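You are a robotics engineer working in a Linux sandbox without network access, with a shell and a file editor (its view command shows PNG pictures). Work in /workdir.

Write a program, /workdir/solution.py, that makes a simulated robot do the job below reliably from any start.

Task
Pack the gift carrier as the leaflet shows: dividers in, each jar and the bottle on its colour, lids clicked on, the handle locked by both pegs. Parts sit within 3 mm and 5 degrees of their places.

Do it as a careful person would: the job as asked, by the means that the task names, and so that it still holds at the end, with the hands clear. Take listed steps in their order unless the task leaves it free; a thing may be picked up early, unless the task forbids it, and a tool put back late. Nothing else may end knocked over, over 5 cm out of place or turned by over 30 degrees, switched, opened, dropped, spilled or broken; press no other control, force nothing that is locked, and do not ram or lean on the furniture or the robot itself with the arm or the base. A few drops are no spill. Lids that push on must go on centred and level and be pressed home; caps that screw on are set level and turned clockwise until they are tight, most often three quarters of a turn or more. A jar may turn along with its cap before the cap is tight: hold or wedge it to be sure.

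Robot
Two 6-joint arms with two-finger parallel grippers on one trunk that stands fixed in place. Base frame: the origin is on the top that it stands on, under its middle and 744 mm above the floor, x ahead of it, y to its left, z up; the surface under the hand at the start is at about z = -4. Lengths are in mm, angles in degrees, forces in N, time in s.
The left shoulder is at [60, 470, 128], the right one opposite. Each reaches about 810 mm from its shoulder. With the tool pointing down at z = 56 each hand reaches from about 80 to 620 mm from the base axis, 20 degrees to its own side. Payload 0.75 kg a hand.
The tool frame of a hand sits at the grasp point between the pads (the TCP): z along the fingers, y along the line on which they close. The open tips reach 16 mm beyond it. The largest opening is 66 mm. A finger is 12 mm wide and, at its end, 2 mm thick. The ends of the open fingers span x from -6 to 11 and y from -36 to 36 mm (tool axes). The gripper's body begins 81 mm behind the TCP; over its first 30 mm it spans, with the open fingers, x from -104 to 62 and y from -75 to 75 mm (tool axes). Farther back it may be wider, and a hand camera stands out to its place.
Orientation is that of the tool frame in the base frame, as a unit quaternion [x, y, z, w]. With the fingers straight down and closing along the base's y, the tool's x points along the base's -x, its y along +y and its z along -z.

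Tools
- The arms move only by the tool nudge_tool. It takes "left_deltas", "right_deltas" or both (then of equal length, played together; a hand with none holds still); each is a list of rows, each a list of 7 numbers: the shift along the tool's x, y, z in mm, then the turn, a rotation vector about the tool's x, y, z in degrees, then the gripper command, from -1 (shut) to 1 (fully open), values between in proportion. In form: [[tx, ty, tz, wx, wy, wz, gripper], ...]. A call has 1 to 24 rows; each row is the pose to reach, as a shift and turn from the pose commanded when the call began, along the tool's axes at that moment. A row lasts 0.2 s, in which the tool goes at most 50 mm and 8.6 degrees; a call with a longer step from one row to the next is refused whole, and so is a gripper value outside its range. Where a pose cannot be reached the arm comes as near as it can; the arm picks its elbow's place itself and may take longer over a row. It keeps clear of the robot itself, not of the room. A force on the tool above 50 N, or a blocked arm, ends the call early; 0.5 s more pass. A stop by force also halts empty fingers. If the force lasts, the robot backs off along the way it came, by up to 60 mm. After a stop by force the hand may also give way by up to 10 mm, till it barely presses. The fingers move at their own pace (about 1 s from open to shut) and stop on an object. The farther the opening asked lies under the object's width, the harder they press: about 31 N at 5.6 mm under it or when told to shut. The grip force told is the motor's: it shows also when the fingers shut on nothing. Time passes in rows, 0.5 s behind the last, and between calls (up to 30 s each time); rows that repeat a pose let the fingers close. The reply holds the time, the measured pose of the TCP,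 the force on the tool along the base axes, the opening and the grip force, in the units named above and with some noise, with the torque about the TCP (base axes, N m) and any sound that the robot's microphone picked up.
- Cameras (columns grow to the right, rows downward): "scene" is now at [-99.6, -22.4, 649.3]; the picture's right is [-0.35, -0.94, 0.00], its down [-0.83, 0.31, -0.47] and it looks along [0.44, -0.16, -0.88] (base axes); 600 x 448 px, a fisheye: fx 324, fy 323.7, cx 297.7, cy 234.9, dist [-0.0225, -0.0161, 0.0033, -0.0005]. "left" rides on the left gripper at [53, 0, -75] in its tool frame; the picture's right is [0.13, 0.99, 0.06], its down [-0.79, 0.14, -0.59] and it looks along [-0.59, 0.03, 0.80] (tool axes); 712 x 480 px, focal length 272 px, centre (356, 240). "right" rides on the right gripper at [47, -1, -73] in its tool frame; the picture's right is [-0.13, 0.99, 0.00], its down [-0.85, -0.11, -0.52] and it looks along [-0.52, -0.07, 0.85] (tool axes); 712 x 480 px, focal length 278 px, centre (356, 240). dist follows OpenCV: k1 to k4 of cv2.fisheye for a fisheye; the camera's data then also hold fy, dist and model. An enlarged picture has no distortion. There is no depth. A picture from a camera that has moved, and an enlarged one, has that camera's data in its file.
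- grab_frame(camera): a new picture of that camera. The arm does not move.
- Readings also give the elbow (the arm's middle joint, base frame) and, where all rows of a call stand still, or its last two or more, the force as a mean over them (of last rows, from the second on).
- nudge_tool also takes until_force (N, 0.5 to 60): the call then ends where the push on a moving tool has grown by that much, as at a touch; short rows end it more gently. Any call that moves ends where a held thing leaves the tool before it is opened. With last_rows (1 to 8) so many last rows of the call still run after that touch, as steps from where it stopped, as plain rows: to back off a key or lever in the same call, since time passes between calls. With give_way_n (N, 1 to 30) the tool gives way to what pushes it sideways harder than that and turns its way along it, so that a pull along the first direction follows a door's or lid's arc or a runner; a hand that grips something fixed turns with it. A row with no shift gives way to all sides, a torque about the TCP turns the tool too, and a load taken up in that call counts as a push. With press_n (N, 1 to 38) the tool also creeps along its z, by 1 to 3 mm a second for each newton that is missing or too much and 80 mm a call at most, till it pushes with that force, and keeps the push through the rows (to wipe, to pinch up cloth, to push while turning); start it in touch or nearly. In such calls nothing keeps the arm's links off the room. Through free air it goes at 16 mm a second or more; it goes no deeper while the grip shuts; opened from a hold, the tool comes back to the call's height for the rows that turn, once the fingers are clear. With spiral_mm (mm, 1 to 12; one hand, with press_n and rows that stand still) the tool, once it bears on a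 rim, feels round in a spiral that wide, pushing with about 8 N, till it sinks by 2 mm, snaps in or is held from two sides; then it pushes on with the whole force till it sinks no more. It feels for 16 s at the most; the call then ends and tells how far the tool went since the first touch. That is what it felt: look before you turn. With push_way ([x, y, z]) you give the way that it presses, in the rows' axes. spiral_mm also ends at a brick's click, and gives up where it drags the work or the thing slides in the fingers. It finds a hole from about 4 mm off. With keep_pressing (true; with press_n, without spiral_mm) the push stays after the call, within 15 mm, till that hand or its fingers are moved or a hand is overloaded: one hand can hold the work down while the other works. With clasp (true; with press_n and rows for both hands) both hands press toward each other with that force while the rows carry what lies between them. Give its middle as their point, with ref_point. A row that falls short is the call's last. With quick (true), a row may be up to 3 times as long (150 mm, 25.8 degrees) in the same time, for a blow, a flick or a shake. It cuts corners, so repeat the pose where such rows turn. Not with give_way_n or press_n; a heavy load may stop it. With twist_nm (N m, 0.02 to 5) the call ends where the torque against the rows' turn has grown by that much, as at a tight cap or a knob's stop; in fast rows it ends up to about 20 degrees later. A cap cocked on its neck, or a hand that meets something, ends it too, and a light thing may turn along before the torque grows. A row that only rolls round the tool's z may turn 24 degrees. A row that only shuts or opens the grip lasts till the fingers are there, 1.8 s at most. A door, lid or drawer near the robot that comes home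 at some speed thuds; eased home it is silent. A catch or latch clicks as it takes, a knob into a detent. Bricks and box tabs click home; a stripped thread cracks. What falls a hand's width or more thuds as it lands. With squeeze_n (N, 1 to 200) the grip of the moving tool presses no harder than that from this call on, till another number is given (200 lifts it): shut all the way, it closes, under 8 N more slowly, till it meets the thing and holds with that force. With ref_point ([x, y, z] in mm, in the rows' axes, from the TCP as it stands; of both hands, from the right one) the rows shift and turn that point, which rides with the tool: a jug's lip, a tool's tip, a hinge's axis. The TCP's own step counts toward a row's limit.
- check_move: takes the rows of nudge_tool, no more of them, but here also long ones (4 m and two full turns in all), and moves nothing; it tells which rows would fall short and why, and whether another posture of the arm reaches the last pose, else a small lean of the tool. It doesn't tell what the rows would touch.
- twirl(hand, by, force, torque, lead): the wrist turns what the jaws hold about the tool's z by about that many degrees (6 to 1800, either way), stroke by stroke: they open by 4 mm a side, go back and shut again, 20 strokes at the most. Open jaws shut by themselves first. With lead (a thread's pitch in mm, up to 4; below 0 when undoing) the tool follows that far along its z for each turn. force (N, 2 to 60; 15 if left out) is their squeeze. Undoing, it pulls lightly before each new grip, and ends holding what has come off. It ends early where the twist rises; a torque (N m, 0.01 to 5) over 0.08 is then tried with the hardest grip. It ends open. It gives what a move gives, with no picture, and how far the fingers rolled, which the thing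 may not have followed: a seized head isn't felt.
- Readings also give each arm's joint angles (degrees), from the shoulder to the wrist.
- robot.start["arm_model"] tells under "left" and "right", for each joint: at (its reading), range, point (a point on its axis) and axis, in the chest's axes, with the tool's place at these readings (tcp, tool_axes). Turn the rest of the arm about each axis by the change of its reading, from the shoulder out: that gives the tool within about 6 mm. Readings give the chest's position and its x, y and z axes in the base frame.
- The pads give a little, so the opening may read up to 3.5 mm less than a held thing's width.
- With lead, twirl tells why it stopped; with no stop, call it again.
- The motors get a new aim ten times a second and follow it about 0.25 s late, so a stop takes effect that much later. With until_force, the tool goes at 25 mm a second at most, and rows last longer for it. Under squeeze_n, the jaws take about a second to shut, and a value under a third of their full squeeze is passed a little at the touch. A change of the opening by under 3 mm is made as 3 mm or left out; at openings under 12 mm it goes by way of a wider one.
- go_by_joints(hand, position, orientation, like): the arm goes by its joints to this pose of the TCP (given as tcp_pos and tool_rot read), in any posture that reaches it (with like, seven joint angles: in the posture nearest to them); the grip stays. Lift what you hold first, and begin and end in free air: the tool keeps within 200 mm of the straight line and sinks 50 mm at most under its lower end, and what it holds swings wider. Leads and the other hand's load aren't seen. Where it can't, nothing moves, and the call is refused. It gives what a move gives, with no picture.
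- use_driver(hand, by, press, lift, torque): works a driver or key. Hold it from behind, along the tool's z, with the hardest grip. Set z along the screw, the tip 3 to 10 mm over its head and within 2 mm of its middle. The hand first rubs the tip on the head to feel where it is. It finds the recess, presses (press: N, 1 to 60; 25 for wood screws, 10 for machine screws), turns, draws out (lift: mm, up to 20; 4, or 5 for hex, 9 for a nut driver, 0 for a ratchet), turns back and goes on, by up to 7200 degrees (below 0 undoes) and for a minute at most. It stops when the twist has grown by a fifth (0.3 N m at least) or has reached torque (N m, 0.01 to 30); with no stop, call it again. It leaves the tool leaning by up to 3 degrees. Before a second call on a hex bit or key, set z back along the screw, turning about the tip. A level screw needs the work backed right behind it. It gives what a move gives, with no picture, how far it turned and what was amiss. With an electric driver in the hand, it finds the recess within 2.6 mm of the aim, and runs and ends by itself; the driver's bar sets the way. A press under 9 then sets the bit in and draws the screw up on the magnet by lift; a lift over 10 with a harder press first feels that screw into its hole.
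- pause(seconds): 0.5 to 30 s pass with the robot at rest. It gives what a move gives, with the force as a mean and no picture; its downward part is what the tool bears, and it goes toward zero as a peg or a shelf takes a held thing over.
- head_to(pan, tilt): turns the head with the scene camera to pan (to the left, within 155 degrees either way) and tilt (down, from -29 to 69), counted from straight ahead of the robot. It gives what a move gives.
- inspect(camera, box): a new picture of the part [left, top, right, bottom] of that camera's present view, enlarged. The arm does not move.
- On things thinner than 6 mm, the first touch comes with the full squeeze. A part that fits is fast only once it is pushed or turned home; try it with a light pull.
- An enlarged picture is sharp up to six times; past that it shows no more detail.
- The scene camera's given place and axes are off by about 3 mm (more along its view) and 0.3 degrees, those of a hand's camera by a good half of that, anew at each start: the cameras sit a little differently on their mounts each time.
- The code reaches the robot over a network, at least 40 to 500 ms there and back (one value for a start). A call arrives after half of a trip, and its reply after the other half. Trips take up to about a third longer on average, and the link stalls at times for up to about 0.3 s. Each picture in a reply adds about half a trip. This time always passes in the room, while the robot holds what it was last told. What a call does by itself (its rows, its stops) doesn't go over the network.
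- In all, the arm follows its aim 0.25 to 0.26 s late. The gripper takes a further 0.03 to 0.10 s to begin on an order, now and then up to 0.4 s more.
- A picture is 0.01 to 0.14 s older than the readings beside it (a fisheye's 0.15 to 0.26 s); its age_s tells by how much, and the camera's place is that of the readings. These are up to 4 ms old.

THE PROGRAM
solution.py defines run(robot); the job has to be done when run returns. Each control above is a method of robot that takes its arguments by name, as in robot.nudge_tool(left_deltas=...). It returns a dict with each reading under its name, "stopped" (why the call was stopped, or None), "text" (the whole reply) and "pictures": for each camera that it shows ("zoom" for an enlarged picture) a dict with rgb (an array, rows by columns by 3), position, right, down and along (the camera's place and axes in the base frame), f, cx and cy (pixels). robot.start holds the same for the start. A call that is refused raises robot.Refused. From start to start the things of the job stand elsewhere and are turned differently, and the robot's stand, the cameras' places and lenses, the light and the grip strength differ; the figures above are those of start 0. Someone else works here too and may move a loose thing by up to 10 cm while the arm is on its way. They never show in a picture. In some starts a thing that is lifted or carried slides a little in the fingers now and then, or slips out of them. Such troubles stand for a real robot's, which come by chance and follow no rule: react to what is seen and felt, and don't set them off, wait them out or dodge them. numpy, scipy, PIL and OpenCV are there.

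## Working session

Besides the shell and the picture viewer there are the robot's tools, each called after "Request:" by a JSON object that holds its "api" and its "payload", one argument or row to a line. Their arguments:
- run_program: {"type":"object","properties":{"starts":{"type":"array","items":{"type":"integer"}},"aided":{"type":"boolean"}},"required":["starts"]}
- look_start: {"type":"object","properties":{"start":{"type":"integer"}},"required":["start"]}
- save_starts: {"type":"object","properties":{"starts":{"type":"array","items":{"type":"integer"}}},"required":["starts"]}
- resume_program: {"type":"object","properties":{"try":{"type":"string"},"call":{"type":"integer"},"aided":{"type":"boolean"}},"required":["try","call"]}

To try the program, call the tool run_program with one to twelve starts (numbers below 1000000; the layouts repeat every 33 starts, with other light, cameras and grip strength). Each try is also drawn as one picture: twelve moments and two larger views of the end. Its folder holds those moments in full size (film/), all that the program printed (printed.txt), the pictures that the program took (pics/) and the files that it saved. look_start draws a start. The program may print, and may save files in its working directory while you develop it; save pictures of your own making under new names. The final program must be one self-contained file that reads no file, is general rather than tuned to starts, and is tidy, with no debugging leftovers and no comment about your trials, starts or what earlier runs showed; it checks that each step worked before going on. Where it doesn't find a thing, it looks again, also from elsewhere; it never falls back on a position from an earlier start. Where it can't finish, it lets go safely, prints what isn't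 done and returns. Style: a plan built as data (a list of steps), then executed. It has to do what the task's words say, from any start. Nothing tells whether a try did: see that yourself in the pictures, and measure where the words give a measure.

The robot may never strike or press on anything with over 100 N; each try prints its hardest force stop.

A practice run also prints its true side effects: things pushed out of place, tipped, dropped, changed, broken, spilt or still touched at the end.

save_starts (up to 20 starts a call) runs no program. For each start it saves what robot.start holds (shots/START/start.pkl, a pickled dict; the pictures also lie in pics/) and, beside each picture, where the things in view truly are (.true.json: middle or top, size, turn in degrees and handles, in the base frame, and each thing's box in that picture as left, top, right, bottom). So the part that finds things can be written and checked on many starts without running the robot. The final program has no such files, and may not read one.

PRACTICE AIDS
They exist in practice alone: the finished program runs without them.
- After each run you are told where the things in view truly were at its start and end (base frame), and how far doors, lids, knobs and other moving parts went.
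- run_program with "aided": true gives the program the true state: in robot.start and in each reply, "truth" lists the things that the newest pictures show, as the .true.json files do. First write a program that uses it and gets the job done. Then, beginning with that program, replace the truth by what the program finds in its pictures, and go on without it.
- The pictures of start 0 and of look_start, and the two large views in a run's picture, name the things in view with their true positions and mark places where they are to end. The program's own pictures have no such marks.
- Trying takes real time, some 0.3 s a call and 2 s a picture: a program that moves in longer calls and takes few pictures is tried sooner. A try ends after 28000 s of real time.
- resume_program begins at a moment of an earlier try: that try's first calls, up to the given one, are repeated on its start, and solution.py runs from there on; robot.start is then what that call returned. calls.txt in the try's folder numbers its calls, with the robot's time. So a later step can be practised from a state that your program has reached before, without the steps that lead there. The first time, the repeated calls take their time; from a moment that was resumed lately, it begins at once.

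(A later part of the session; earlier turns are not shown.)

```bash
cd /workdir && cat src/g_ways.py
```

```text
# ---------------------------------------------------------------- choosing holds and ways

# For each kind: where the finger tips may hold it (x, z, turn, width between the pads), the heights over its seat
# at which it meets a narrow mouth, the way out of the seat along its own axes, and how far off it may be at a mouth.
Part = namedtuple("Part", "holds mouths out play")
PARTS = {
    "long divider": Part([(x, 18, 0, 8) for x in (0, -12, 12)], [34], EZ, 0.5),
    "short divider": Part([(x, 18, 0, 8) for x in (-20, 20, -32, 32)], [34, 16.6], EZ, 0.5),
    "jar": Part([(0, 37.5, 0, 44)], [34], EZ, 2.0),
    "bottle": Part([(0, 44, 0, 44)], [34], EZ, 2.0),
    "lid": Part([(0, 4, 0, 45)], [11.5], EZ, 0.6),
    "handle": Part([(x, 113, 0, 24) for x in (0, -30, 30)], [36], EZ, 0.6),
    "peg": Part([(-11, 3, 0, 16), (-11, 3, 180, 16), (0, 3, 90, 38.5), (0, 3, 270, 38.5)], [20.6], -EX, 0.8),
}
TILTS = (0, 12, -12, 16, 20, 24, -24, 28, 33, -33, 40, -40, 48, -48)
TIP = PAD + 4 * EZ
ROOM_TO_TAKE, ROOM_TO_LEAVE, ROOM_IN_NOTCH = 12.0, 7.0, 5.0
MEETING_HEIGHT = 170.0

# A hold: the tool's pose in the part's frame, the width between the pads, how much wider they may open,
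# and whether the part can be seated with it.
Hold = namedtuple("Hold", "cost T width room seats", defaults=[False])
# A carry: the like poses of a hold in which a thing is taken and is left, and where it is left.
Carry = namedtuple("Carry", "cost arm thing hold taken left place")


def upright_holds(kind, scale):
    for (x, z, yaw, width), tilt in itertools.product(PARTS[kind].holds, TILTS):
        height = z * scale + 4 * np.cos(tilt * RAD) + 5.5 * abs(np.sin(tilt * RAD))
        pads = pose(down(yaw, tilt), (x * scale, 0, height))
        cost = (tilt / 30) ** 2 / 2 + abs(x) / 50 + yaw % 180 / 60
        yield Hold(cost, pads @ shift(*-PAD), width * scale, ROOM_TO_TAKE, seats=True)


def rescue_holds(kind, scale):
    """Holds for a fallen part: slanting ones, with which a quarter turn round the pads stands it up,
    and square ones, to shift it or to hold it out to the other hand."""
    flat = [down(90, 90) @ rz(90) @ ry(tilt) for tilt in (0, 25, -25)]
    tips = {
        "long divider": [*((down(90, tilt), (0, -1.2, 24), 50.4, ROOM_IN_NOTCH) for tilt in (45, 90)),
                         *((R, (x, 0.3, 17), 34, ROOM_TO_TAKE) for R in flat for x in (0, -55, 55, -75, 75))],
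        "short divider": [*((down(90, 90), (x, -1, 6), 55.7, ROOM_IN_NOTCH) for x in (-32.6, 32.6)),
                          *((R, (x, 0.3, 17), 34, ROOM_TO_TAKE) for R in flat for x in (-22, 22, -45, 45))],
        "handle": [*((down(90, tilt), (x, 6, 58), 6, ROOM_TO_TAKE) for x in (-109, 109) for tilt in (45, 90)),
                   *((R, (x, 5, 119), 13, ROOM_TO_TAKE) for R in flat for x in (0, -40, 40))],
        "jar": [(down(0, tilt), (9, 0, 26), 44, ROOM_TO_TAKE) for tilt in (36, 45, 54, 72, 90, 110, 135)],
        "bottle": [(down(0, tilt), (9, 0, 32), 44, ROOM_TO_TAKE) for tilt in (36, 45, 54, 72, 90, 110, 135)],
        "lid": [(down(0, tilt), (3, 0, z), 45, ROOM_TO_TAKE) for tilt, z in ((45, 6), (90, 7), (135, 9))],
        "peg": [*((down(0, -tilt), (-13, 0, 6.5), 16, ROOM_TO_TAKE) for tilt in (45, 75, -75)),
                *((down(0, -tilt), (6, 0, 6.5), 7.5, ROOM_TO_TAKE - 1) for tilt in (0, 45, 60, 75))],
    }
    for (R, tip, width, room), roll in itertools.product(tips[kind], (0, 180)):
        T = pose(R @ rz(roll), np.multiply(tip, scale)) @ shift(*-TIP)
        yield Hold(2 * (ROOM_TO_TAKE - room), T, width * scale, room)


def opening_at(scene, hold, T):
    """How wide the fingers open to take a part at T: in the carrier there is less room."""
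    cramped = scene.carrier.shape.distance(apply(inv(scene.carrier.W), [T[:3, 3]]))[0] < 5
    return min(hold.width + hold.room, hold.width + ROOM_TO_LEAVE if cramped else OPEN)


def tightness(gaps):
    """A cost of the gaps round the hand at nine stages of its way, from the hold outward."""
    return np.where(gaps > 0.6, (5, 4, 3, 4, 5, 6, 6, 6, 6) / np.clip(gaps, 0.6, 25), np.inf).sum(-1)


def like_grips(thing, hold, T):
    """The like poses of a hold on a part at T, and their costs.
    A peg that lies flat may be taken askew by its head, since the pads square it up."""
    if thing.kind != "peg" or hold.width > 20 or thing.fallen or not np.allclose(T, thing.W):
        return np.array(turned(360, KINDS[thing.kind].period, hold.T)), hold.cost
    skews, pads = np.linspace(-28, 28, 5), shift(*apply(hold.T, PAD))
    return np.array([pads @ pose(rz(skew)) @ inv(pads) @ hold.T for skew in skews]), hold.cost + abs(skews) / 7


def reach_cost(scene, arm, thing, hold, T, seated=False, ignore=()):
    """The cost of the best of the like poses of a hold on a part at T, and that pose; one tried before costs more.
    The hand comes down from above, and at a seat it goes the last stroke the way the part goes in."""
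    part, (grips, cost) = PARTS[thing.kind], like_grips(thing, hold, T)
    up = np.array([[retreat(grip)] for grip in T @ grips])
    back = T[:3, :3] @ part.out * (part.mouths[0] + 12) if seated else 45 * up
    poses = np.repeat((T @ grips)[:, None], 9, axis=1)
    poses[..., :3, 3] += back * np.c_[[0, 1, 2, 3, 3, 3, 3, 3, 3]] / 3 + up * np.c_[[0, 0, 0, 0, 14, 30, 55, 80, 110]]
    joints = arm.joints(poses[:, [0, 3, 5]])
    cost = cost + strain(arm.side, joints, 6).mean(1)
    for earlier in arm.tried:
        cost += 4 * (norm((poses[:, 0] - earlier) * (100, 100, 100, 1), axis=(1, 2)) < 15)
    best, points = (np.inf, None), hand_points(opening_at(scene, hold, T))
    least = cost + tightness((poses[..., 2, :3] @ points.T).min(-1) + poses[..., 2, 3] - scene.level)
    for i in np.argsort(least):
        if least[i] + 0.3 < best[0]:
            as_read = np.array([forward(arm.side, q) for q in joints[i]])
            total = (cost[i] + crowding(arm.side, as_read, points, 104).mean()
                     + tightness(scene.clearance(poses[i], points, [thing, arm.tool, *ignore])))
            best = (total, grips[i]) if total < best[0] else best
    return best


def reach_costs(scene, thing, T, seated=False, ignore=(), like=()):
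    """Cost, pose, arm and hold, for each arm and each hold of a part at T.
    Holds that are impossible in all of the like lists are not looked at."""
    holds = [*upright_holds(thing.kind, scene.scale), *(rescue_holds(thing.kind, scene.scale) if thing.fallen else ())]
    now, entries = np.allclose(T, thing.W), []
    if not now:
        ignore = [*ignore, *(arm.tool for arm in scene.arms)]
    for i, (arm, hold) in enumerate(itertools.product(scene.arms, holds)):
        useless = now and arm.held or seated and not hold.seats or like and all(np.isinf(each[i][0]) for each in like)
        cost, grip = (np.inf, None) if useless else reach_cost(scene, arm, thing, hold, T, seated, ignore)
        entries.append((cost, grip, arm, hold))
    return entries


def cheapest(carries):
    return min(carries, key=lambda carry: carry.cost, default=Carry(np.inf, *[None] * 6))


def best_carry(thing, starts, ends, place=None):
    return cheapest(Carry(take + leave, arm, thing, hold, taken, left, place)
                    for (take, taken, arm, hold), (leave, left, _, _) in zip(starts, ends))


def free_places(scene, thing, near, room, number=3, attitude=UPRIGHT, height=0.0):
    """Poses on the table, not far from a point, where the part would have most room."""
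    period = KINDS[thing.kind].period if attitude is UPRIGHT else 360
    rests = np.array(turned(period, 45, thing.shape.laid(attitude, height)))
    footprint = apply(inv(rests[0]), apply(rests[0], thing.shape.points[::4]) * (1, 1, 0) + 5 * EZ)
    places = []
    for x, y in itertools.product(range(60, 500, 30), range(-390, 400, 30)):
        poses = shift(x, y, scene.level) @ rests
        gaps = scene.clearance(poses, footprint, [thing], room, table=False)
        good = gaps > max(15, 0.6 * gaps.max())
        if good.any():
            places.append((gaps[good].mean() - 0.06 * norm((x, y) - np.array(near)), (x, y), poses[good]))
    chosen = {}
    for _, spot, poses in sorted(places, key=lambda place: -place[0]):
        if len(chosen) < number and all(norm(np.subtract(spot, other)) > 70 for other in chosen):
            chosen[spot] = poses
    return [T for poses in chosen.values() for T in poses]


def carry_to_meet(scene, thing, start):
    """The best carry, from this start, to a place in the air where the other hand can take the part over."""
    take, taken, giver, hold = start
    taker, sign, points = scene.other(giver), SIDES[giver.side], hand_points(OPEN)
    grips = np.array([inv(taken) @ T for each in upright_holds(thing.kind, scene.scale)
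                      for T in turned(360, max(KINDS[thing.kind].period, 45), each.T)])
    gaps = np.array([giver.hand.shape.distance(apply(T, points)).min() for T in grips])
    grips, gaps = grips[gaps > 5], gaps[gaps > 5]
    offers = np.array([pose(down(-sign * yaw, tilt) @ rz(roll), (x, y, scene.level + MEETING_HEIGHT))
                       for x, y, yaw, tilt, roll in itertools.product((200, 290), (-50, 50), (50, 75, 100),
                                                                      (30, 45, 60, 75), range(0, 360, 30))])
    offers = offers[giver.strain(offers, 10) < 3]
    takings = offers[:, None] @ grips
    costs = giver.strain(offers)[:, None] + taker.strain(takings, 14) + 100 / gaps
    costs[sign * takings[..., 1, 2] < 0.4] = np.inf
    load = np.vstack([points, apply(inv(taken), thing.shape.points)])
    for i, j in zip(*np.unravel_index(np.argsort(costs, axis=None)[:200], costs.shape)):
        if min(scene.clearance([offers[i]], load, [thing]), scene.clearance([takings[i, j]], points, [thing])) > 20:
            return Carry(take + costs[i, j] + 10, giver, thing, hold, taken, taken, offers[i] @ inv(taken))
    return cheapest([])


def carry_upright(scene, thing, starts):
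    """The best carry that stands a fallen part up, holds it out to the other hand, or lays it on its side."""
    near = thing.W[:2, 3]
    stands = [(reach_costs(scene, thing, place), place) for place in free_places(scene, thing, near, 60, 5)]
    options = [best_carry(thing, starts, *stand) for stand in stands]
    for start in sorted(starts, key=lambda entry: entry[0]):
        if start[0] + 14 < cheapest(options).cost and thing.parent is None:
            options.append(carry_to_meet(scene, thing, start))
    if cheapest(options).cost > 36:
        for place in free_places(scene, thing, near, 60, 5, KINDS[thing.kind].toppled):
            stop = reach_costs(scene, thing, place)
            first = best_carry(thing, starts, stop, place)
            second = cheapest(best_carry(thing, stop, *stand) for stand in stands)
            options.append(first._replace(cost=max(first.cost, min(second.cost, 30)) + 16))
    return cheapest(options)


def carry_toward(scene, thing, seat, ignore=()):
    """The best carry to a seat, or to a place from where a new hold gets there."""
    starts, ends = reach_costs(scene, thing, thing.W, False, ignore), reach_costs(scene, thing, seat, True, ignore)
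    options = [best_carry(thing, starts, ends)]
    if options[0].cost > 22 and all(np.isfinite([entry[0] for entry in costs]).any() for costs in (starts, ends)):
        for place in free_places(scene, thing, (140, 0), 45):
            stop = reach_costs(scene, thing, place, like=(starts, ends))
            first = best_carry(thing, starts, stop, place)
            options.append(first._replace(cost=max(first.cost, best_carry(thing, stop, ends).cost) + 8))
        if thing.fallen and cheapest(options).cost > 26:
            first = carry_upright(scene, thing, starts)
            options.append(first._replace(cost=first.cost + 12))
    return cheapest(options)


def plan_carry(scene, thing, seat):
    """The next carry that helps to get a part to its seat; it may be of a neighbour that is in the way."""
    options = [carry_toward(scene, thing, seat)]
    for other in scene.loose("handle", "bottle", "jar", "lid", "peg"):
        near = other.shape.distance(apply(inv(other.W), [thing.W[:3, 3], seat[:3, 3]])).min() < 150
        if options[0].cost > 23 and near and other is not thing and not other.fallen and thing.parent is None:
            eased = carry_toward(scene, thing, seat, [other]).cost + 18
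            if eased < options[0].cost:
                starts = reach_costs(scene, other, other.W)
                for place in free_places(scene, other, other.W[:2, 3], 130):
                    aside = best_carry(other, starts, reach_costs(scene, other, place, like=[starts]), place)
                    options.append(aside._replace(cost=eased + 0.1 * aside.cost))
    return cheapest(options)


def next_carry(scene, things, seat):
    """The best carry for any of these like parts; one that has fallen is fetched first."""
    for fallen in (True, False):
        carry = cheapest(plan_carry(scene, thing, seat) for thing in things if thing.fallen == fallen)
        if np.isfinite(carry.cost):
            return carry
    raise Setback(f"no hand can take the {things[0].kind} to its place")


def within_reach(arm, T):
    """The pose, shifted toward or away from the shoulder as little as is needed to reach it."""
    away = unit((T[:3, 3] - HAND * T[:3, 2] - shoulder(arm.side))[:2])
    nearby = (shift(*d * away) @ T for d in sorted(range(-120, 130, 8), key=abs))
    return next((P for P in nearby if np.isfinite(arm.strain(P))), T)


def swing(arm, A, B, inward):
    """Poses from A to B round the shoulder, turning the way the wrist can: drawn inward halfway,
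    or, without that, with all joints turning evenly."""
    a, b, centre = arm.joints(A), arm.joints(B), shoulder(arm.side)
    if inward is None:
        return [arm.model(q) for q in np.linspace(a, b, int(abs(a - b).max() / 4) + 2)]
    turn = (b[0] - b[5]) - (a[0] - a[5])
    turn += rotvec(B[:3, :3] @ (rz(turn) @ A[:3, :3]).T)[2]
    rest = rotvec((rz(turn) @ A[:3, :3]).T @ B[:3, :3])
    ends = [complex(*(T[:2, 3] - centre[:2])) for T in (A, B)]
    bearings, radii = np.angle(ends), np.abs(ends)
    length = norm([np.ptp(bearings) * radii.max(), np.ptp(radii) + 3 * abs(inward), A[2, 3] - B[2, 3]])
    poses = []
    for s in np.linspace(0, 1, int(max(length / 26, abs(turn) / 7, norm(rest) / 5)) + 2):
        radius = radii @ (1 - s, s) - inward * np.sin(np.pi * s)
        at = radius * np.exp(1j * bearings @ (1 - s, s)) + complex(*centre[:2])
        height = (1 - s) * A[2, 3] + s * B[2, 3]
        poses.append(pose(rz(s * turn) @ A[:3, :3] @ rot(s * rest), (at.real, at.imag, height)))
    return poses


def route(scene, arm, B):
    """The lowest clear way from where the tool is to B: up, across and down."""
    A, points, ignore = arm.tool.T, arm.points(), [arm.tool]
    close = min(scene.clearance([A], points, ignore)[0] - 0.5, 0)
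    hang = -min((points @ T[2, :3]).min() for T in (A, B))
    heights = np.arange(scene.level + hang + (35 if arm.held else 115), 340, 15)
    for room, height, inward in [*itertools.product((16, 8), heights, (0, 70, -70, 150)),
                                 *itertools.product([8], heights[::-1], [None])]:
        C, D = (within_reach(arm, shift(z=height - T[2, 3]) @ T) if T[2, 3] < height else T for T in (A, B))
        up, across, drop = straight(A, C, 14), swing(arm, C, D, inward), straight(D, B, 14)
        across[1:-1] = [within_reach(arm, T) for T in across[1:-1]]
        if (np.isfinite(arm.strain(np.array(across[1:]))).all()
                and scene.clearance(across, points, ignore, room).min() >= room
                and scene.clearance(up + drop, points, ignore, 2).min() > close):
            return up + across[1:] + drop[:-1] + straight(([D] + drop)[-2], B, 7)
    raise Setback(f"the {arm.side} hand finds no clear way")


def viewpoints(scene, arm, number):
    """Postures, as unlike as can be, from which the hand's camera sees the whole carrier."""
    centre = scene.carrier.W[:3, 3]
    ahead = unit((centre - shoulder(arm.side)) * (1, 1, 0))
    corners = apply(scene.carrier.W, scene.carrier.shape.corners())
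    poses = []
    for yaw, tilt, back, aside, height in itertools.product(range(0, 360, 20), (-25, 0, 25, 40), (0, 50, 100, 160, 230),
                                                            (-130, -60, 0, 60, 130), (165, 215)):
        T = pose(down(yaw, tilt), centre - back * ahead + aside * np.cross(EZ, ahead) + height * EZ)
        c = apply(inv(T @ arm.camera.T), corners)
        across, downward = (c[:, :2] / np.maximum(c[:, 2:], 1)).T
        if abs(across).max() < 1.0 and -0.8 < downward.min() and downward.mean() < -0.2:
            poses.append(T)
    poses = np.array(poses)
    poses = poses[(arm.strain(poses, 6) < 2.5) & (scene.clearance(poses, hand_points(OPEN)) > 24)]
    joints = arm.joints(poses) * (2, 1.5, 1, 1.5, 1, 1)
    chosen = [int(joints[:, 5].argmin())]
    while len(chosen) < number:
        chosen.append(int(norm(joints[:, None] - joints[chosen], axis=2).min(1).argmax()))
    return poses[sorted(chosen, key=lambda i: joints[i, 5])]


def lookouts(scene, arm):
    """Poses from which the hand's camera looks over its side of the table."""
    poses = []
    for bearing, far in ((0, 300), (35, 430), (40, 250), (70, 430), (85, 250)):
        yaw = -bearing * SIDES[arm.side]
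        poses.append(pose(down(yaw, -5), shoulder(arm.side) + rz(yaw) @ (far, 0, 100)))
    return [T for T in poses if scene.clearance([T], hand_points(OPEN))[0] > 24]
```

```bash
cd /workdir && cat src/h_hands.py
```

```text
# ---------------------------------------------------------------- taking, carrying and seating

TOOL_DOUBT = spread(0.7, 0.7, 0.5, 0.15, 0.15, 0.2)
PEG_HOME, WELL_PLACED, MISS_ALLOWED, TURN_ALLOWED, TURN_DOUBT = 1.9, 2.3, 3.0, 5.0, 5.0


class Unseen(Setback):
    """The fingers hold a thing, but the cameras do not tell how."""


def travel(scene, arm, T):
    """Take a hand to a pose, with the other one out of the way unless it holds a thing out."""
    if not scene.other(arm).held:
        park(scene, scene.other(arm))
    arm.drop_fix()
    arm.move(route(scene, arm, T))


def park(scene, arm):
    arm.drop_fix()
    if not arm.parked():
        arm.move(route(scene, arm, arm.home))


def study_arms(scene, views):
    """Look at the carrier from many postures, and so learn where the hands truly are."""
    shots = []
    for arm in scene.arms:
        for T in viewpoints(scene, arm, 7):
            travel(scene, arm, T)
            shots.append((arm, arm.view(), arm.q))
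    for arm in scene.arms:
        park(scene, arm)
    for priors in ([spread(9, 9, 9, 3, 3, 3), spread(3, 3, 3, 1, 1, 1)], [spread(3, 3, 3, 1, 1, 1)]):
        looks = []
        for arm, view, q in shots:
            view.frame = camera = Frame(arm.footing @ forward(arm.side, q + arm.offsets) @ arm.camera.T)
            for prior in priors:
                covariances, shares = fit([view], [scene.carrier], {camera: prior}, scene.things)
            if shares[scene.carrier][0] > SURE:
                looks.append((arm, q, inv(scene.carrier.W) @ camera.W, covariances[camera]))
        scene.calibrate(looks, views)
    if min(sum(look[0] is arm for look in looks) for arm in scene.arms) < 3:
        raise Setback("the hands' cameras do not show the carrier well enough")


def clear_of(scene, thing, T, gap=32):
    """The pose to which the tool retreats from T to be that far beyond a thing."""
    up = retreat(T)
    top = max((apply(part.W, part.shape.corners()) @ up).max() for part in scene.group(thing))
    return shift(*up * (top + gap - T[:3, 3] @ up)) @ T


def empty_hand(arm):
    arm.held, arm.pads.T = None, shift(*PAD)


def check_hold(scene, arm):
    """Raise a setback if the fingers have shut on nothing."""
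    thing = arm.held
    if thing and arm.gap < max(0.8 * arm.hold.width - 4, 2):
        thing.fallen = scene.shaken = True
        scene.forget(thing)
        empty_hand(arm)
        raise Setback(f"the {thing.kind} has left the fingers")


def locate(scene, arm, thing):
    """Find, with the hand's camera, just where the hand is against a thing that rests. Gives the view."""
    views, before = [arm.view()], thing.T
    if thing.fallen:
        views.append(scene.zoom_on([thing], 30))
    for coarse, reach in ((True, 4.0), (False, 1.5)):
        priors = {thing: scene.resting(thing, reach, 1.0), arm.tool: spread(0.3, 0.3, 1.0, 0.3, 0.3, 0.1)}
        share, count = fit(views, scene.group(thing), priors, scene.solids(), coarse)[1][thing]
    if share < SURE or count < 20:
        thing.T, thing.doubts = before, thing.doubts + 1
        thing.fallen |= thing.doubts > 1
        arm.drop_fix()
        raise Setback(f"the {thing.kind} is not where it was seen")
    if thing.fallen:
        scene.raise_to_table(thing)
    arm.keep_fix()
    return views[0]


def check_neighbours(scene, view, thing):
    """Raise a setback, once for each, if things that might now be in the hand's way have left their places."""
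    near = [other for other in scene.loose() if other is not thing and not other.doubts
            and other.shape.distance(apply(inv(other.W), [thing.W[:3, 3]]))[0] < 150]
    gone = near and scene.gone([view, scene.zoom_on(near)], near, 0.45)
    if gone:
        for other in gone:
            other.doubts += 1
        raise Setback(f"a {gone[0].kind} nearby is not where it was seen")


def way_out(scene, thing):
    """The direction in which a part comes free: upward, unless it is a peg in its hole."""
    pinned = thing.kind == "peg" and scene.carrier.shape.distance(
        apply(inv(scene.carrier.W) @ thing.W, thing.shape.points)).min() < -1.5
    return thing.W[:3, :3] @ PARTS["peg"].out if pinned else EZ


def take(scene, carry):
    """Grip a thing, and lift it or have the other hand leave it."""
    arm, giver, thing, hold = carry.arm, scene.other(carry.arm), carry.thing, carry.hold
    arm.tried.append(thing.W @ carry.taken)
    arm.opening = opening_at(scene, hold, thing.W)
    if arm.opening < arm.gap - 3:
        arm.fingers(arm.opening)
    travel(scene, arm, clear_of(scene, thing, thing.W @ carry.taken, 42 if thing.fallen else 32))
    check_neighbours(scene, locate(scene, arm, thing), thing)
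    if scene.clearance([thing.W @ carry.taken], arm.points(), [thing], table=False)[0] < -1:
        raise Setback(f"the {thing.kind} needs another hold")
    arm.settle(clear_of(scene, thing, thing.W @ carry.taken, 22), hold.room / 8)
    arm.settle(thing.W @ carry.taken, 0.8)
    arm.fingers(0)
    if not hold.width - 4.5 < arm.gap < hold.width + 2.5:
        raise Setback(f"the fingers did not shut on the {thing.kind}")
    thing.attach(arm.pads)
    thing.T = thing.T @ carry.taken @ inv(carry.left)
    squared = inv(arm.pads.T) @ inv(carry.left)
    thing.T = pose(squared[:3, :3], (thing.T[0, 3], squared[1, 3], thing.T[2, 3]))
    arm.held, arm.hold, thing.fallen = thing, hold, False
    if giver.held:
        empty_hand(giver)
        giver.fingers(giver.hold.width + giver.hold.room)
        giver.glide(giver.tool.T @ shift(z=-60), free=False)
    else:
        arm.glide(shift(*30 * way_out(scene, thing)) @ arm.tool.T, free=False)
    check_hold(scene, arm)


def look_at_carrier(scene, also=()):
    """A view from the scene camera, with the carrier fitted to it, and one from each hand.
    Those of parked hands are enlarged, and fitted to the carrier."""
    carrier, before = scene.carrier, scene.carrier.T
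    things = [*scene.group(carrier), *also]
    views = [scene.zoom_on(things)]
    share, count = fit(views, [carrier], {carrier: scene.resting(carrier, 3.5, 0.05)}, scene.things)[1][carrier]
    if share < SURE or count < 30:
        carrier.T = before
        if count >= 30:
            raise Setback("the carrier is not where it was seen")
    for arm in scene.arms:
        if not arm.parked():
            views.append(arm.view())
            continue
        view = scene.zoom_on(things, arm=arm)
        share, count = fit([view], [carrier], {view.frame: PARKED_DOUBT}, scene.things)[1][carrier]
        if share > SURE and count > 60:
            views.append(view)
    return views


def between_pads(arm):
    """Whether the held thing, as it is thought to lie, is between the pads and no wider there than they are apart."""
    pads = [PAD + (0, y * arm.gap, 0) for y in (0, -0.5, 0.5)]
    middle, *sides = arm.held.shape.distance(apply(inv(arm.held.W) @ arm.tool.T, pads))
    return middle < 3 and sum(sides) > -6.5


def watch(scene, arm, seat, reach=1.0):
    """Find just how the held thing lies in the fingers and against its seat.
    The farther it seems to have slid, the clearer the pictures have to show it."""
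    thing, carrier = arm.held, scene.carrier
    check_hold(scene, arm)
    views = look_at_carrier(scene, [thing]) if seat.parent else [arm.view(), scene.zoom_on([thing])]
    load, before, fits = scene.group(thing), arm.pads.T, {}
    for stage, (wider, sunk) in enumerate(((reach, 0), (reach, 0), (2, 0), (2, 16), (4, 0))):
        if stage < 2 or max(fits) < 0.6:
            arm.pads.T = shift(*-sunk * arm.tool.T[2, :3]) @ before
            priors = {arm.pads: spread(3 * wider, 0.7 * reach, 3 * wider, 1.5 * reach, 5 * wider, reach)}
            shares = fit(views, load, priors, scene.things, coarse=stage > 0)[1]
            fits[between_pads(arm) * max(shares.values())[0] - 0.025 * min(stage, 3)] = arm.pads.T
    if max(fits) < 0.45:
        arm.pads.T = before
        raise Unseen(f"the {thing.kind} is not to be seen in the fingers")
    arm.pads.T = fits[max(fits)]
    if seat.parent:
        priors.update({carrier: scene.resting(carrier, 1.0, 0.05), arm.tool: TOOL_DOUBT})
        if seat.parent is not carrier:
            priors[seat.parent] = scene.resting(seat.parent, 1.0, 0.1)
    fit(views, [*load, *seat.chain()[1:]], priors, scene.things, coarse=False)
    arm.keep_fix()


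def open_hand(arm, parent):
    """Let go of the held thing, which from now on rides on parent."""
    arm.held.attach(parent)
    empty_hand(arm)
    arm.fingers(arm.hold.width + min(arm.hold.room, ROOM_TO_LEAVE))


def rise_over(scene, arm, thing):
    arm.glide(clear_of(scene, thing, arm.tool.T), free=False)


def let_go(scene, arm, parent=None):
    thing = arm.held
    open_hand(arm, parent)
    if not arm.hold.seats:
        arm.glide(arm.tool.T @ shift(z=-35), free=False)
    rise_over(scene, arm, thing)


def set_down(scene, arm, place):
    """Put the held thing on the table."""
    thing = arm.held

    def tool_at(height):
        return shift(z=height) @ place @ inv(thing.W) @ arm.tool.T

    travel(scene, arm, tool_at(15))
    leeway = np.inf
    with contextlib.suppress(Unseen):
        watch(scene, arm, Frame(place), 0.25)
        leeway = 12
    goal = tool_at(-1.5)
    arm.lower(goal)
    if arm.tool.T[2, 3] > goal[2, 3] + leeway:
        arm.tried.append(goal)
        raise Setback(f"something holds the {arm.side} hand up")
    let_go(scene, arm)
    thing.T = pose(place[:3, :3], (*thing.T[:2, 3], thing.shape.laid(place[:3, :3], scene.level)[2, 3]))
    thing.fallen = lean(place) > 30
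    locate(scene, arm, thing)


def hold_out(scene, arm, place):
    """Hold the thing in the air, for the other hand to take."""
    travel(scene, arm, place @ inv(arm.held.W) @ arm.tool.T)
    with contextlib.suppress(Unseen):
        watch(scene, arm, Frame(place))
    arm.held.fallen = True


def tool_for(arm, seat, height, aside=(0, 0, 0)):
    """The pose of the tool that has the held part so far out of its seat."""
    return seat.W @ shift(*PARTS[arm.held.kind].out * height + aside) @ inv(arm.held.W) @ arm.tool.T


def way_left(thing, seat):
    corners = thing.shape.corners()
    return ((apply(inv(seat.W) @ thing.W, corners) - corners) @ PARTS[thing.kind].out).max()


def check_drag(scene, before):
    if norm(between(before, scene.carrier.T) * (1, 1, 1, 2, 2, 2)) > 4:
        raise Setback("the carrier is being pushed along")


def pass_mouth(scene, arm, seat, mouth):
    """Try lightly, again and again, till the held part gets past a height at which it may catch."""
    thing, before = arm.held, scene.carrier.T
    part, rng = PARTS[thing.kind], np.random.default_rng(len(arm.tried))
    for attempt in range(12):
        aside = np.cross(part.out, rng.normal(size=3)) * min(0.1 * attempt, 0.7)
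        arm.settle(tool_for(arm, seat, mouth + 3, aside), part.play, 3)
        arm.glide(tool_for(arm, seat, mouth - 6, aside), 2, free=False)
        watch(scene, arm, seat, 0.5)
        if way_left(thing, seat) < mouth - 2:
            return
        check_drag(scene, before)
        arm.glide(tool_for(arm, seat, mouth + 9), 4, free=False)
        if norm(rotvec(arm.pads.T)) > 25:
            break
    raise Setback(f"the {thing.kind} does not go in")


def enter(scene, arm, seat):
    """Bring the held part to its seat and lead it in."""
    mouths = np.multiply(PARTS[arm.held.kind].mouths, scene.scale)
    travel(scene, arm, tool_for(arm, seat, mouths[0] + 12))
    watch(scene, arm, seat)
    way = [tool_for(arm, seat, height) for height in (mouths[0], 5)]
    if scene.clearance(way, hand_points(arm.gap), [arm.tool]).min() < -2.5:
        raise Setback(f"the {arm.held.kind} has shifted too far in the fingers")
    for mouth in mouths:
        pass_mouth(scene, arm, seat, mouth)


def slide(scene, arm, seat, height, leeway, push=0):
    """Slide the held part on, in short strokes, down to some height over its seat, easing it where it binds."""
    thing, before = arm.held, scene.carrier.T
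    out, rng = PARTS[thing.kind].out, np.random.default_rng(0)
    for attempt in range(6):
        aside = np.cross(out, rng.normal(size=3)) * min(0.5 * attempt, 1.5)
        way = way_left(thing, seat) - height
        for goal in np.linspace(height + way, height, int(abs(way) / 12) + 2)[1:]:
            arm.glide(tool_for(arm, seat, goal, aside), 3, free=False)
            if way_left(thing, seat) > goal + 6:
                break
        else:
            if push:
                arm.move([tool_for(arm, seat, height - 1, aside)] * 2, -push * seat.W[:3, :3] @ out, free=False)
            if way_left(thing, seat) < height + leeway:
                return
        arm.glide(tool_for(arm, seat, way_left(thing, seat) + 4), 3, free=False)
        watch(scene, arm, seat, 0.6)
        check_drag(scene, before)
    raise Setback(f"the {thing.kind} does not go home")


def centre(arm, seat):
    """Lift the held jar or bottle a little and stand it down again, till it is in the middle of its cell."""
    aside, floor = np.zeros(3), np.clip(between(seat.W, arm.held.W)[2] - 1, -0.5, 1.5)
    for attempt in range(8):
        miss = between(seat.W, arm.held.W)[:3] * (1, 1, 0)
        if norm(miss) < 0.7 + 0.07 * attempt:
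            break
        if attempt:
            aside -= 0.5 * miss
        arm.glide(tool_for(arm, seat, floor + 5, aside), 3)
        arm.glide(tool_for(arm, seat, floor, aside), 2, free=False)


def slot_in(scene, arm, seat):
    """Seat a divider or the handle."""
    enter(scene, arm, seat)
    slide(scene, arm, seat, 0, 3, push=4)
    arm.relax()
    let_go(scene, arm, scene.carrier)


def stand_in(scene, arm, seat):
    """Stand a jar or the bottle in its cell."""
    enter(scene, arm, seat)
    slide(scene, arm, seat, -0.5, 5)
    centre(arm, seat)
    let_go(scene, arm, scene.carrier)


def poking(arm, point, direction):
    """The present pose of the tool on the held part, shifted so that shut fingers would touch it at a point."""
    hold = inv(arm.held.W) @ arm.tool.T
    tips = apply(hold, [TIP - 5.5 * EX, TIP + 5.5 * EX])
    weights = np.exp(2 * (tips - tips.mean(0)) @ direction)
    return shift(*point - weights @ tips / weights.sum()) @ hold


def click_on(scene, arm, seat):
    """Set a lid on its jar, and press on its middle with the shut fingers, harder and harder, till it clicks."""
    lid = arm.held
    arm.sounds = ""
    enter(scene, arm, seat)
    jar = seat.parent
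    arm.settle(tool_for(arm, seat, 3.5, between(jar.W, jar.seat.W)[:3] * (1, 1, 0)), 0.8, 2)
    touching = seat.W @ poking(arm, lid.shape.bounds()[1] * EZ, -EZ)
    open_hand(arm, jar)
    lid.T = seat.T
    arm.glide(shift(z=9) @ touching, free=False)
    arm.fingers(0)
    arm.settle(shift(z=5) @ touching, 1.5)
    for force in (5, 12, 19, 26, 32, 37, 42):
        if not clicked(arm):
            arm.move([touching] * 3, -force * EZ, free=False)
    arm.relax()
    rise_over(scene, arm, lid)
    arm.fingers(40)
    if not clicked(arm):
        lid.attach(None)
        lid.fallen = True
        raise Setback("the lid does not click")


def clicked(arm):
    return "snap" in arm.sounds or "click" in arm.sounds


def pin_in(scene, arm, seat):
    """Put a peg most of the way in, let go, and nudge it home with the shut fingers."""
    peg = arm.held
    enter(scene, arm, seat)
    slide(scene, arm, seat, 4.5, 3)
    low, high = peg.shape.bounds()
    touching = poking(arm, np.array([low[0], 0, (low[2] + high[2]) / 2]), EX)
    arm.relax()
    open_hand(arm, scene.carrier)
    for beyond in (2, 4, 6):
        arm.settle(seat.W @ shift(-13) @ touching, 1.2)
        arm.fingers(0)
        arm.glide(seat.W @ shift(beyond) @ touching, 2, free=False)
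        arm.glide(seat.W @ shift(-10) @ touching, free=False)
        arm.fingers(40)
        peg.T = seat.T @ shift(-1.5)
        if measure(scene, look_at_carrier(scene), peg, arm)[0] < PEG_HOME:
            break
    rise_over(scene, arm, peg)


def nearest_like(thing, seat):
    """Of the poses in which a part would look as in a seat, the one nearest to its own."""
    period = KINDS[thing.kind].period
    turn = heading(inv(seat.W) @ thing.W)
    return seat.T @ pose(rz(turn if period < 180 else turn - wrap(turn, period)))


def measure(scene, views, thing, arm=None):
    """How far, in mm and in degrees, a part that was let go is from its seat, which it cannot lie below."""
    carrier, seat = scene.carrier, nearest_like(thing, thing.seat)
    priors = {thing: spread(1.5, 0.7, 1.5, 2, 2, 1), carrier: scene.resting(carrier, 0.5, 0.05)}
    if thing.kind in ("jar", "bottle"):
        thing.T = pose(seat[:3, :3], (*thing.T[:2, 3], seat[2, 3]))
        priors[thing] = scene.resting(thing, 2.5 if scene.shaken else 1.5, 0.2)
    elif "divider" in thing.kind:
        thing.T = seat @ twist(between(seat, thing.T) * (0, 0, 1, 0, 1, 0))
        priors[thing] = spread(0.3, 0.5, 0.8, 1, 1, 0.4)
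    fit(views, scene.group(thing), {thing: priors[thing]}, scene.things)
    if arm:
        priors[arm.tool] = TOOL_DOUBT
    shares = fit(views, [*scene.group(thing), carrier], priors, scene.things, coarse=False)[1]
    if any(share < 0.4 and count > 15 for share, count in shares.values()):
        return np.inf, np.inf
    middle = shift(*thing.shape.bounds().mean(0))
    miss = between(seat @ middle, thing.T @ middle)
    miss[2] = max(miss[2], 0)
    return norm(miss[:3]), norm(miss[3:])
```

```bash
cd /workdir && cat src/i_job.py; cat t66.py; cat t78.py; cat t79.py
```

```text
# ---------------------------------------------------------------- the job

# A step puts a part of some kind (and hue), by a skill, at a seat that is given in the frame of the
# carrier or of the part of an earlier step. A step without a part checks all earlier ones.
Step = namedtuple("Step", "name kind skill seat on hue", defaults=(None,) * 5)
TRIES = 8
MISHAPS = (Setback, ValueError, IndexError, cv2.error)


def survey(robot, arms):
    """Find the carrier, learn the arms' errors from it, and then find all the parts."""
    scene = Scene(robot, arms)
    views = scene.overview()
    scene.find_carrier(views)
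    scene.find_lacking(views, toppled=False)
    study_arms(scene, views)
    views, studied = scene.overview(), scene.carrier.T
    scene.follow_carrier(views)
    if norm(between(studied, scene.carrier.T)) > 2:
        raise Setback("the carrier was moved while it was looked at")
    scene.things = [thing for thing in scene.things if thing.kind not in KINDS]
    scene.find_lacking(views, toppled=False)
    scene.find_rack(views)
    return scene, views


def make_plan(scene, views):
    """The steps of the leaflet, with the colours that the carrier's cells show."""
    def seat(x, y, z, yaw=0):
        return pose(rz(yaw), np.multiply((x, y, z), scene.scale))

    hues = {cell: scene.tint(views, scene.carrier, (band(10, [FLOOR + 0.4]) + (*cell, 0)) * scene.scale)[0]
            for cell in CELLS}
    blue = min(CELLS, key=lambda cell: abs(wrap(hues[cell] - KINDS["bottle"].hue)))
    cells = sorted((cell for cell in CELLS if cell != blue), key=lambda cell: cell[1] == blue[1])
    return [
        Step("long divider", "long divider", slot_in, seat(0, 0, FLOOR)),
        Step("short divider 1", "short divider", slot_in, seat(-30, 0, FLOOR, 90)),
        Step("short divider 2", "short divider", slot_in, seat(30, 0, FLOOR, 90)),
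        *(Step(f"jar {i}", "jar", stand_in, seat(*cell, FLOOR), hue=hues[cell]) for i, cell in enumerate(cells, 1)),
        Step("bottle", "bottle", stand_in, seat(*blue, FLOOR)),
        *(Step(f"lid {i}", "lid", click_on, seat(0, 0, LID_SEAT), on=f"jar {i}") for i in range(1, 6)),
        Step("check of the cells"),
        Step("handle", "handle", slot_in, seat(0, 0, 8)),
        Step("peg 1", "peg", pin_in, seat(1.7 - SOCKET_END, 0, PEG_HOLE - 8)),
        Step("peg 2", "peg", pin_in, seat(SOCKET_END - 1.7, 0, PEG_HOLE - 8, 180)),
        Step("last check"),
    ]


def search_table(scene):
    """Look, with the hands' cameras, for what the scene camera does not show."""
    for arm in scene.arms:
        for T in lookouts(scene, arm):
            if scene.lacking():
                travel(scene, arm, T)
                scene.find_lacking([arm.view()])


def choose(scene, step, plan, done):
    """The loose parts that would do for a step."""
    things = scene.loose(step.kind)
    if step.hue is not None and things:
        steps = [other for other in plan if other.kind == step.kind and other.name not in done]
        unlike = abs(wrap(np.subtract.outer([other.hue for other in steps], [thing.hue for thing in things])))
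        things = [things[j] for i, j in zip(*linear_sum_assignment(unlike ** 2)) if steps[i] is step]
    if not things:
        raise Setback(f"no {step.kind} for it is to be seen")
    return things


def verify(scene, things, done, arm=None):
    """Measure seated parts; the step of one that is off its place is to be done again.
    While the handle is not in the way, what stands loose in a cell is held to less than is allowed."""
    views = look_at_carrier(scene)
    for name, thing in list(done.items()):
        if thing in things and thing.parent is scene.carrier:
            miss, turn = measure(scene, views, thing, arm)
            strict = thing.kind in ("jar", "bottle") and "handle" not in done
            limit = min(WELL_PLACED + 0.2 * thing.doubts, MISS_ALLOWED) if strict else MISS_ALLOWED
            if miss > limit or turn > TURN_ALLOWED + TURN_DOUBT:
                thing.doubts += 1
                thing.attach(None)
                del done[name]
                raise Setback(f"{name} is {miss:.1f} mm and {turn:.1f} degrees off its place")


def perform(scene, step, plan, done):
    """Fetch the part of a step, seat it, and measure how it sits. A fall may have shifted what is packed."""
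    seat = Frame(step.seat, done[step.on] if step.on else scene.carrier)
    for _ in range(6):
        things = [arm.held for arm in scene.arms if arm.held] or choose(scene, step, plan, done)
        carry = next_carry(scene, things, seat.W)
        arm, thing = carry.arm, carry.thing
        take(scene, carry)
        if carry.place is None:
            break
        aloft = (carry.place @ carry.left)[2, 3] > scene.level + MEETING_HEIGHT - 1
        (hold_out if aloft else set_down)(scene, arm, carry.place)
    else:
        raise Setback(f"the {step.kind} gets no nearer to its place")
    if scene.shaken:
        verify(scene, scene.all("jar", "bottle"), done, arm)
        scene.shaken = bool(scene.lost)
    thing.seat = seat
    step.skill(scene, arm, seat)
    done[step.name] = thing
    verify(scene, thing.chain(), done, arm)


def review(scene, step, plan, done):
    """With the hands out of the way, measure all packed parts that are still in sight."""
    for arm in scene.arms:
        park(scene, arm)
    verify(scene, scene.all("jar", "bottle", "handle", "peg"), done)
    done[step.name] = None


def back_out(scene, arm):
    """Free a hand, with what it holds, from what it is close to."""
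    with contextlib.suppress(Setback):
        check_hold(scene, arm)
    if not arm.held and arm.opening < arm.gap - 3:
        arm.fingers(arm.gap + ROOM_TO_LEAVE)
    out = way_out(scene, arm.held) if arm.held else retreat(arm.tool.T)
    poses = [shift(*out * way) @ arm.tool.T for way in range(0, 55, 5)]
    free = scene.clearance(poses, arm.points(), [arm.tool], 5).argmax()
    if free:
        arm.glide(poses[free], 3, free=False)


def put_aside(scene, arm):
    """Put the held thing at a free place, upright if the hold allows it."""
    thing, near = arm.held, (200, 200 * SIDES[arm.side])
    hold = arm.hold._replace(T=inv(thing.W) @ arm.tool.T)
    for low, attitude, more in itertools.product((0, 15, 30), (UPRIGHT, KINDS[thing.kind].toppled), (0, 3, 7)):
        options = [(*reach_cost(scene, arm, thing, hold, place), place)
                   for place in free_places(scene, thing, near, 45, 6, attitude, low + more)]
        cost, grip, place = min(options, key=lambda option: option[0], default=(np.inf, None, None))
        if np.isfinite(cost):
            thing.T = thing.T @ hold.T @ inv(grip)
            return set_down(scene, arm, place)
    raise Setback(f"there is no room to set the {thing.kind} down")


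def recover(scene):
    """After a setback: free the hands, and find out anew where everything is."""
    for arm in sorted(scene.arms, key=lambda arm: bool(arm.held)):
        back_out(scene, arm)
        park(scene, arm)
        arm.go_home_by_joints()
        with contextlib.suppress(Setback):
            check_hold(scene, arm)
    views = scene.overview()
    scene.follow_carrier(views)
    scene.update(views)
    for arm in scene.arms:
        if arm.held:
            put_aside(scene, arm)
    search_table(scene)


def withdraw(scene, arm):
    """Leave a hand empty and out of the way; what cannot be put aside is set down where it is."""
    with contextlib.suppress(Setback):
        back_out(scene, arm)
        if arm.held:
            put_aside(scene, arm)
    if arm.held:
        arm.lower(shift(z=scene.level - arm.tool.T[2, 3]) @ arm.tool.T)
        let_go(scene, arm)
    park(scene, arm)


def execute(scene, plan, done):
    """Always work on the first step that is not done, till none is left or one has failed too often."""
    failures, upset = {step.name: 0 for step in plan}, bool(scene.lacking())
    while len(done) < len(plan) and max(failures.values()) < TRIES:
        step = next(step for step in plan if step.name not in done)
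        try:
            if upset:
                recover(scene)
            (perform if step.kind else review)(scene, step, plan, done)
            upset = bool(scene.lost)
        except MISHAPS as mishap:
            print(f"{step.name}: {mishap}")
            failures[step.name] += 1
            upset = True
    for arm in sorted(scene.arms, key=lambda arm: bool(arm.held)):
        try:
            withdraw(scene, arm)
        except MISHAPS as mishap:
            print(f"The {arm.side} hand is not parked: {mishap}")


def run(robot):
    arms = [Arm(robot, side) for side in SIDES]
    for _ in range(3):
        try:
            for arm in arms:
                arm.go_home_by_joints()
            scene, views = survey(robot, arms)
            break
        except MISHAPS as mishap:
            print(f"survey: {mishap}")
    else:
        print("Not done: the whole job, since the kit was not made out.")
        return
    plan, done = make_plan(scene, views), {}
    execute(scene, plan, done)
    left = [step.name for step in plan if step.name not in done]
    print("Not done: " + ", ".join(left) if left else "The carrier is packed and its handle is locked.")
from rp import *
import cProfile,pstats
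r=Replay(sys.argv[1]);scene,step,plan,done=r.state(int(sys.argv[2]),'perform')
seat=Frame(step.seat, done[step.on] if step.on else scene.carrier)
def f():
    for t in choose(scene,step,plan,done): 
        c=plan_carry(scene,t,seat.W);print(dev._brief(c) if c.arm else c)
cProfile.run('f()','tmp/prof');pstats.Stats('tmp/prof').sort_stats('cumtime').print_stats(14)
# plan of every 'perform' snapshot: t78.py OUT RUN...
from rp import *
import time
out=open(sys.argv[1],'w');t0=time.process_time()
for run in sys.argv[2:]:
    r=Replay(run);seen=set()
    for n,(scene,step,plan,done) in r.each('perform'):
        if step.name in seen or any(a.held for a in scene.arms): continue
        seen.add(step.name)
        for a in scene.arms: a.hand=Thing('hand',hand_shape(),np.eye(4),a.tool)
        seat=Frame(step.seat, done[step.on] if step.on else scene.carrier)
        try: s=dev._brief(next_carry(scene,choose(scene,step,plan,done),seat.W))
        except Setback as e: s='cost 999 '+str(e)
        print(run,n,step.name,'|',s,file=out,flush=True)
print('cpu',time.process_time()-t0)
import re
def load(k): return dict(l.strip().split(' | ') for x in 'ab' for l in open(f'tmp/plan_{k}_{x}.txt'))
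o,n=load('old'),load('new');c=lambda s:float(re.search(r'cost (\S+)',s)[1])
for k in o:
    if abs(c(o[k])-c(n[k]))>1.5 or c(n[k])>20: print(k,'\n    ',o[k],'\n    ',n[k])
```

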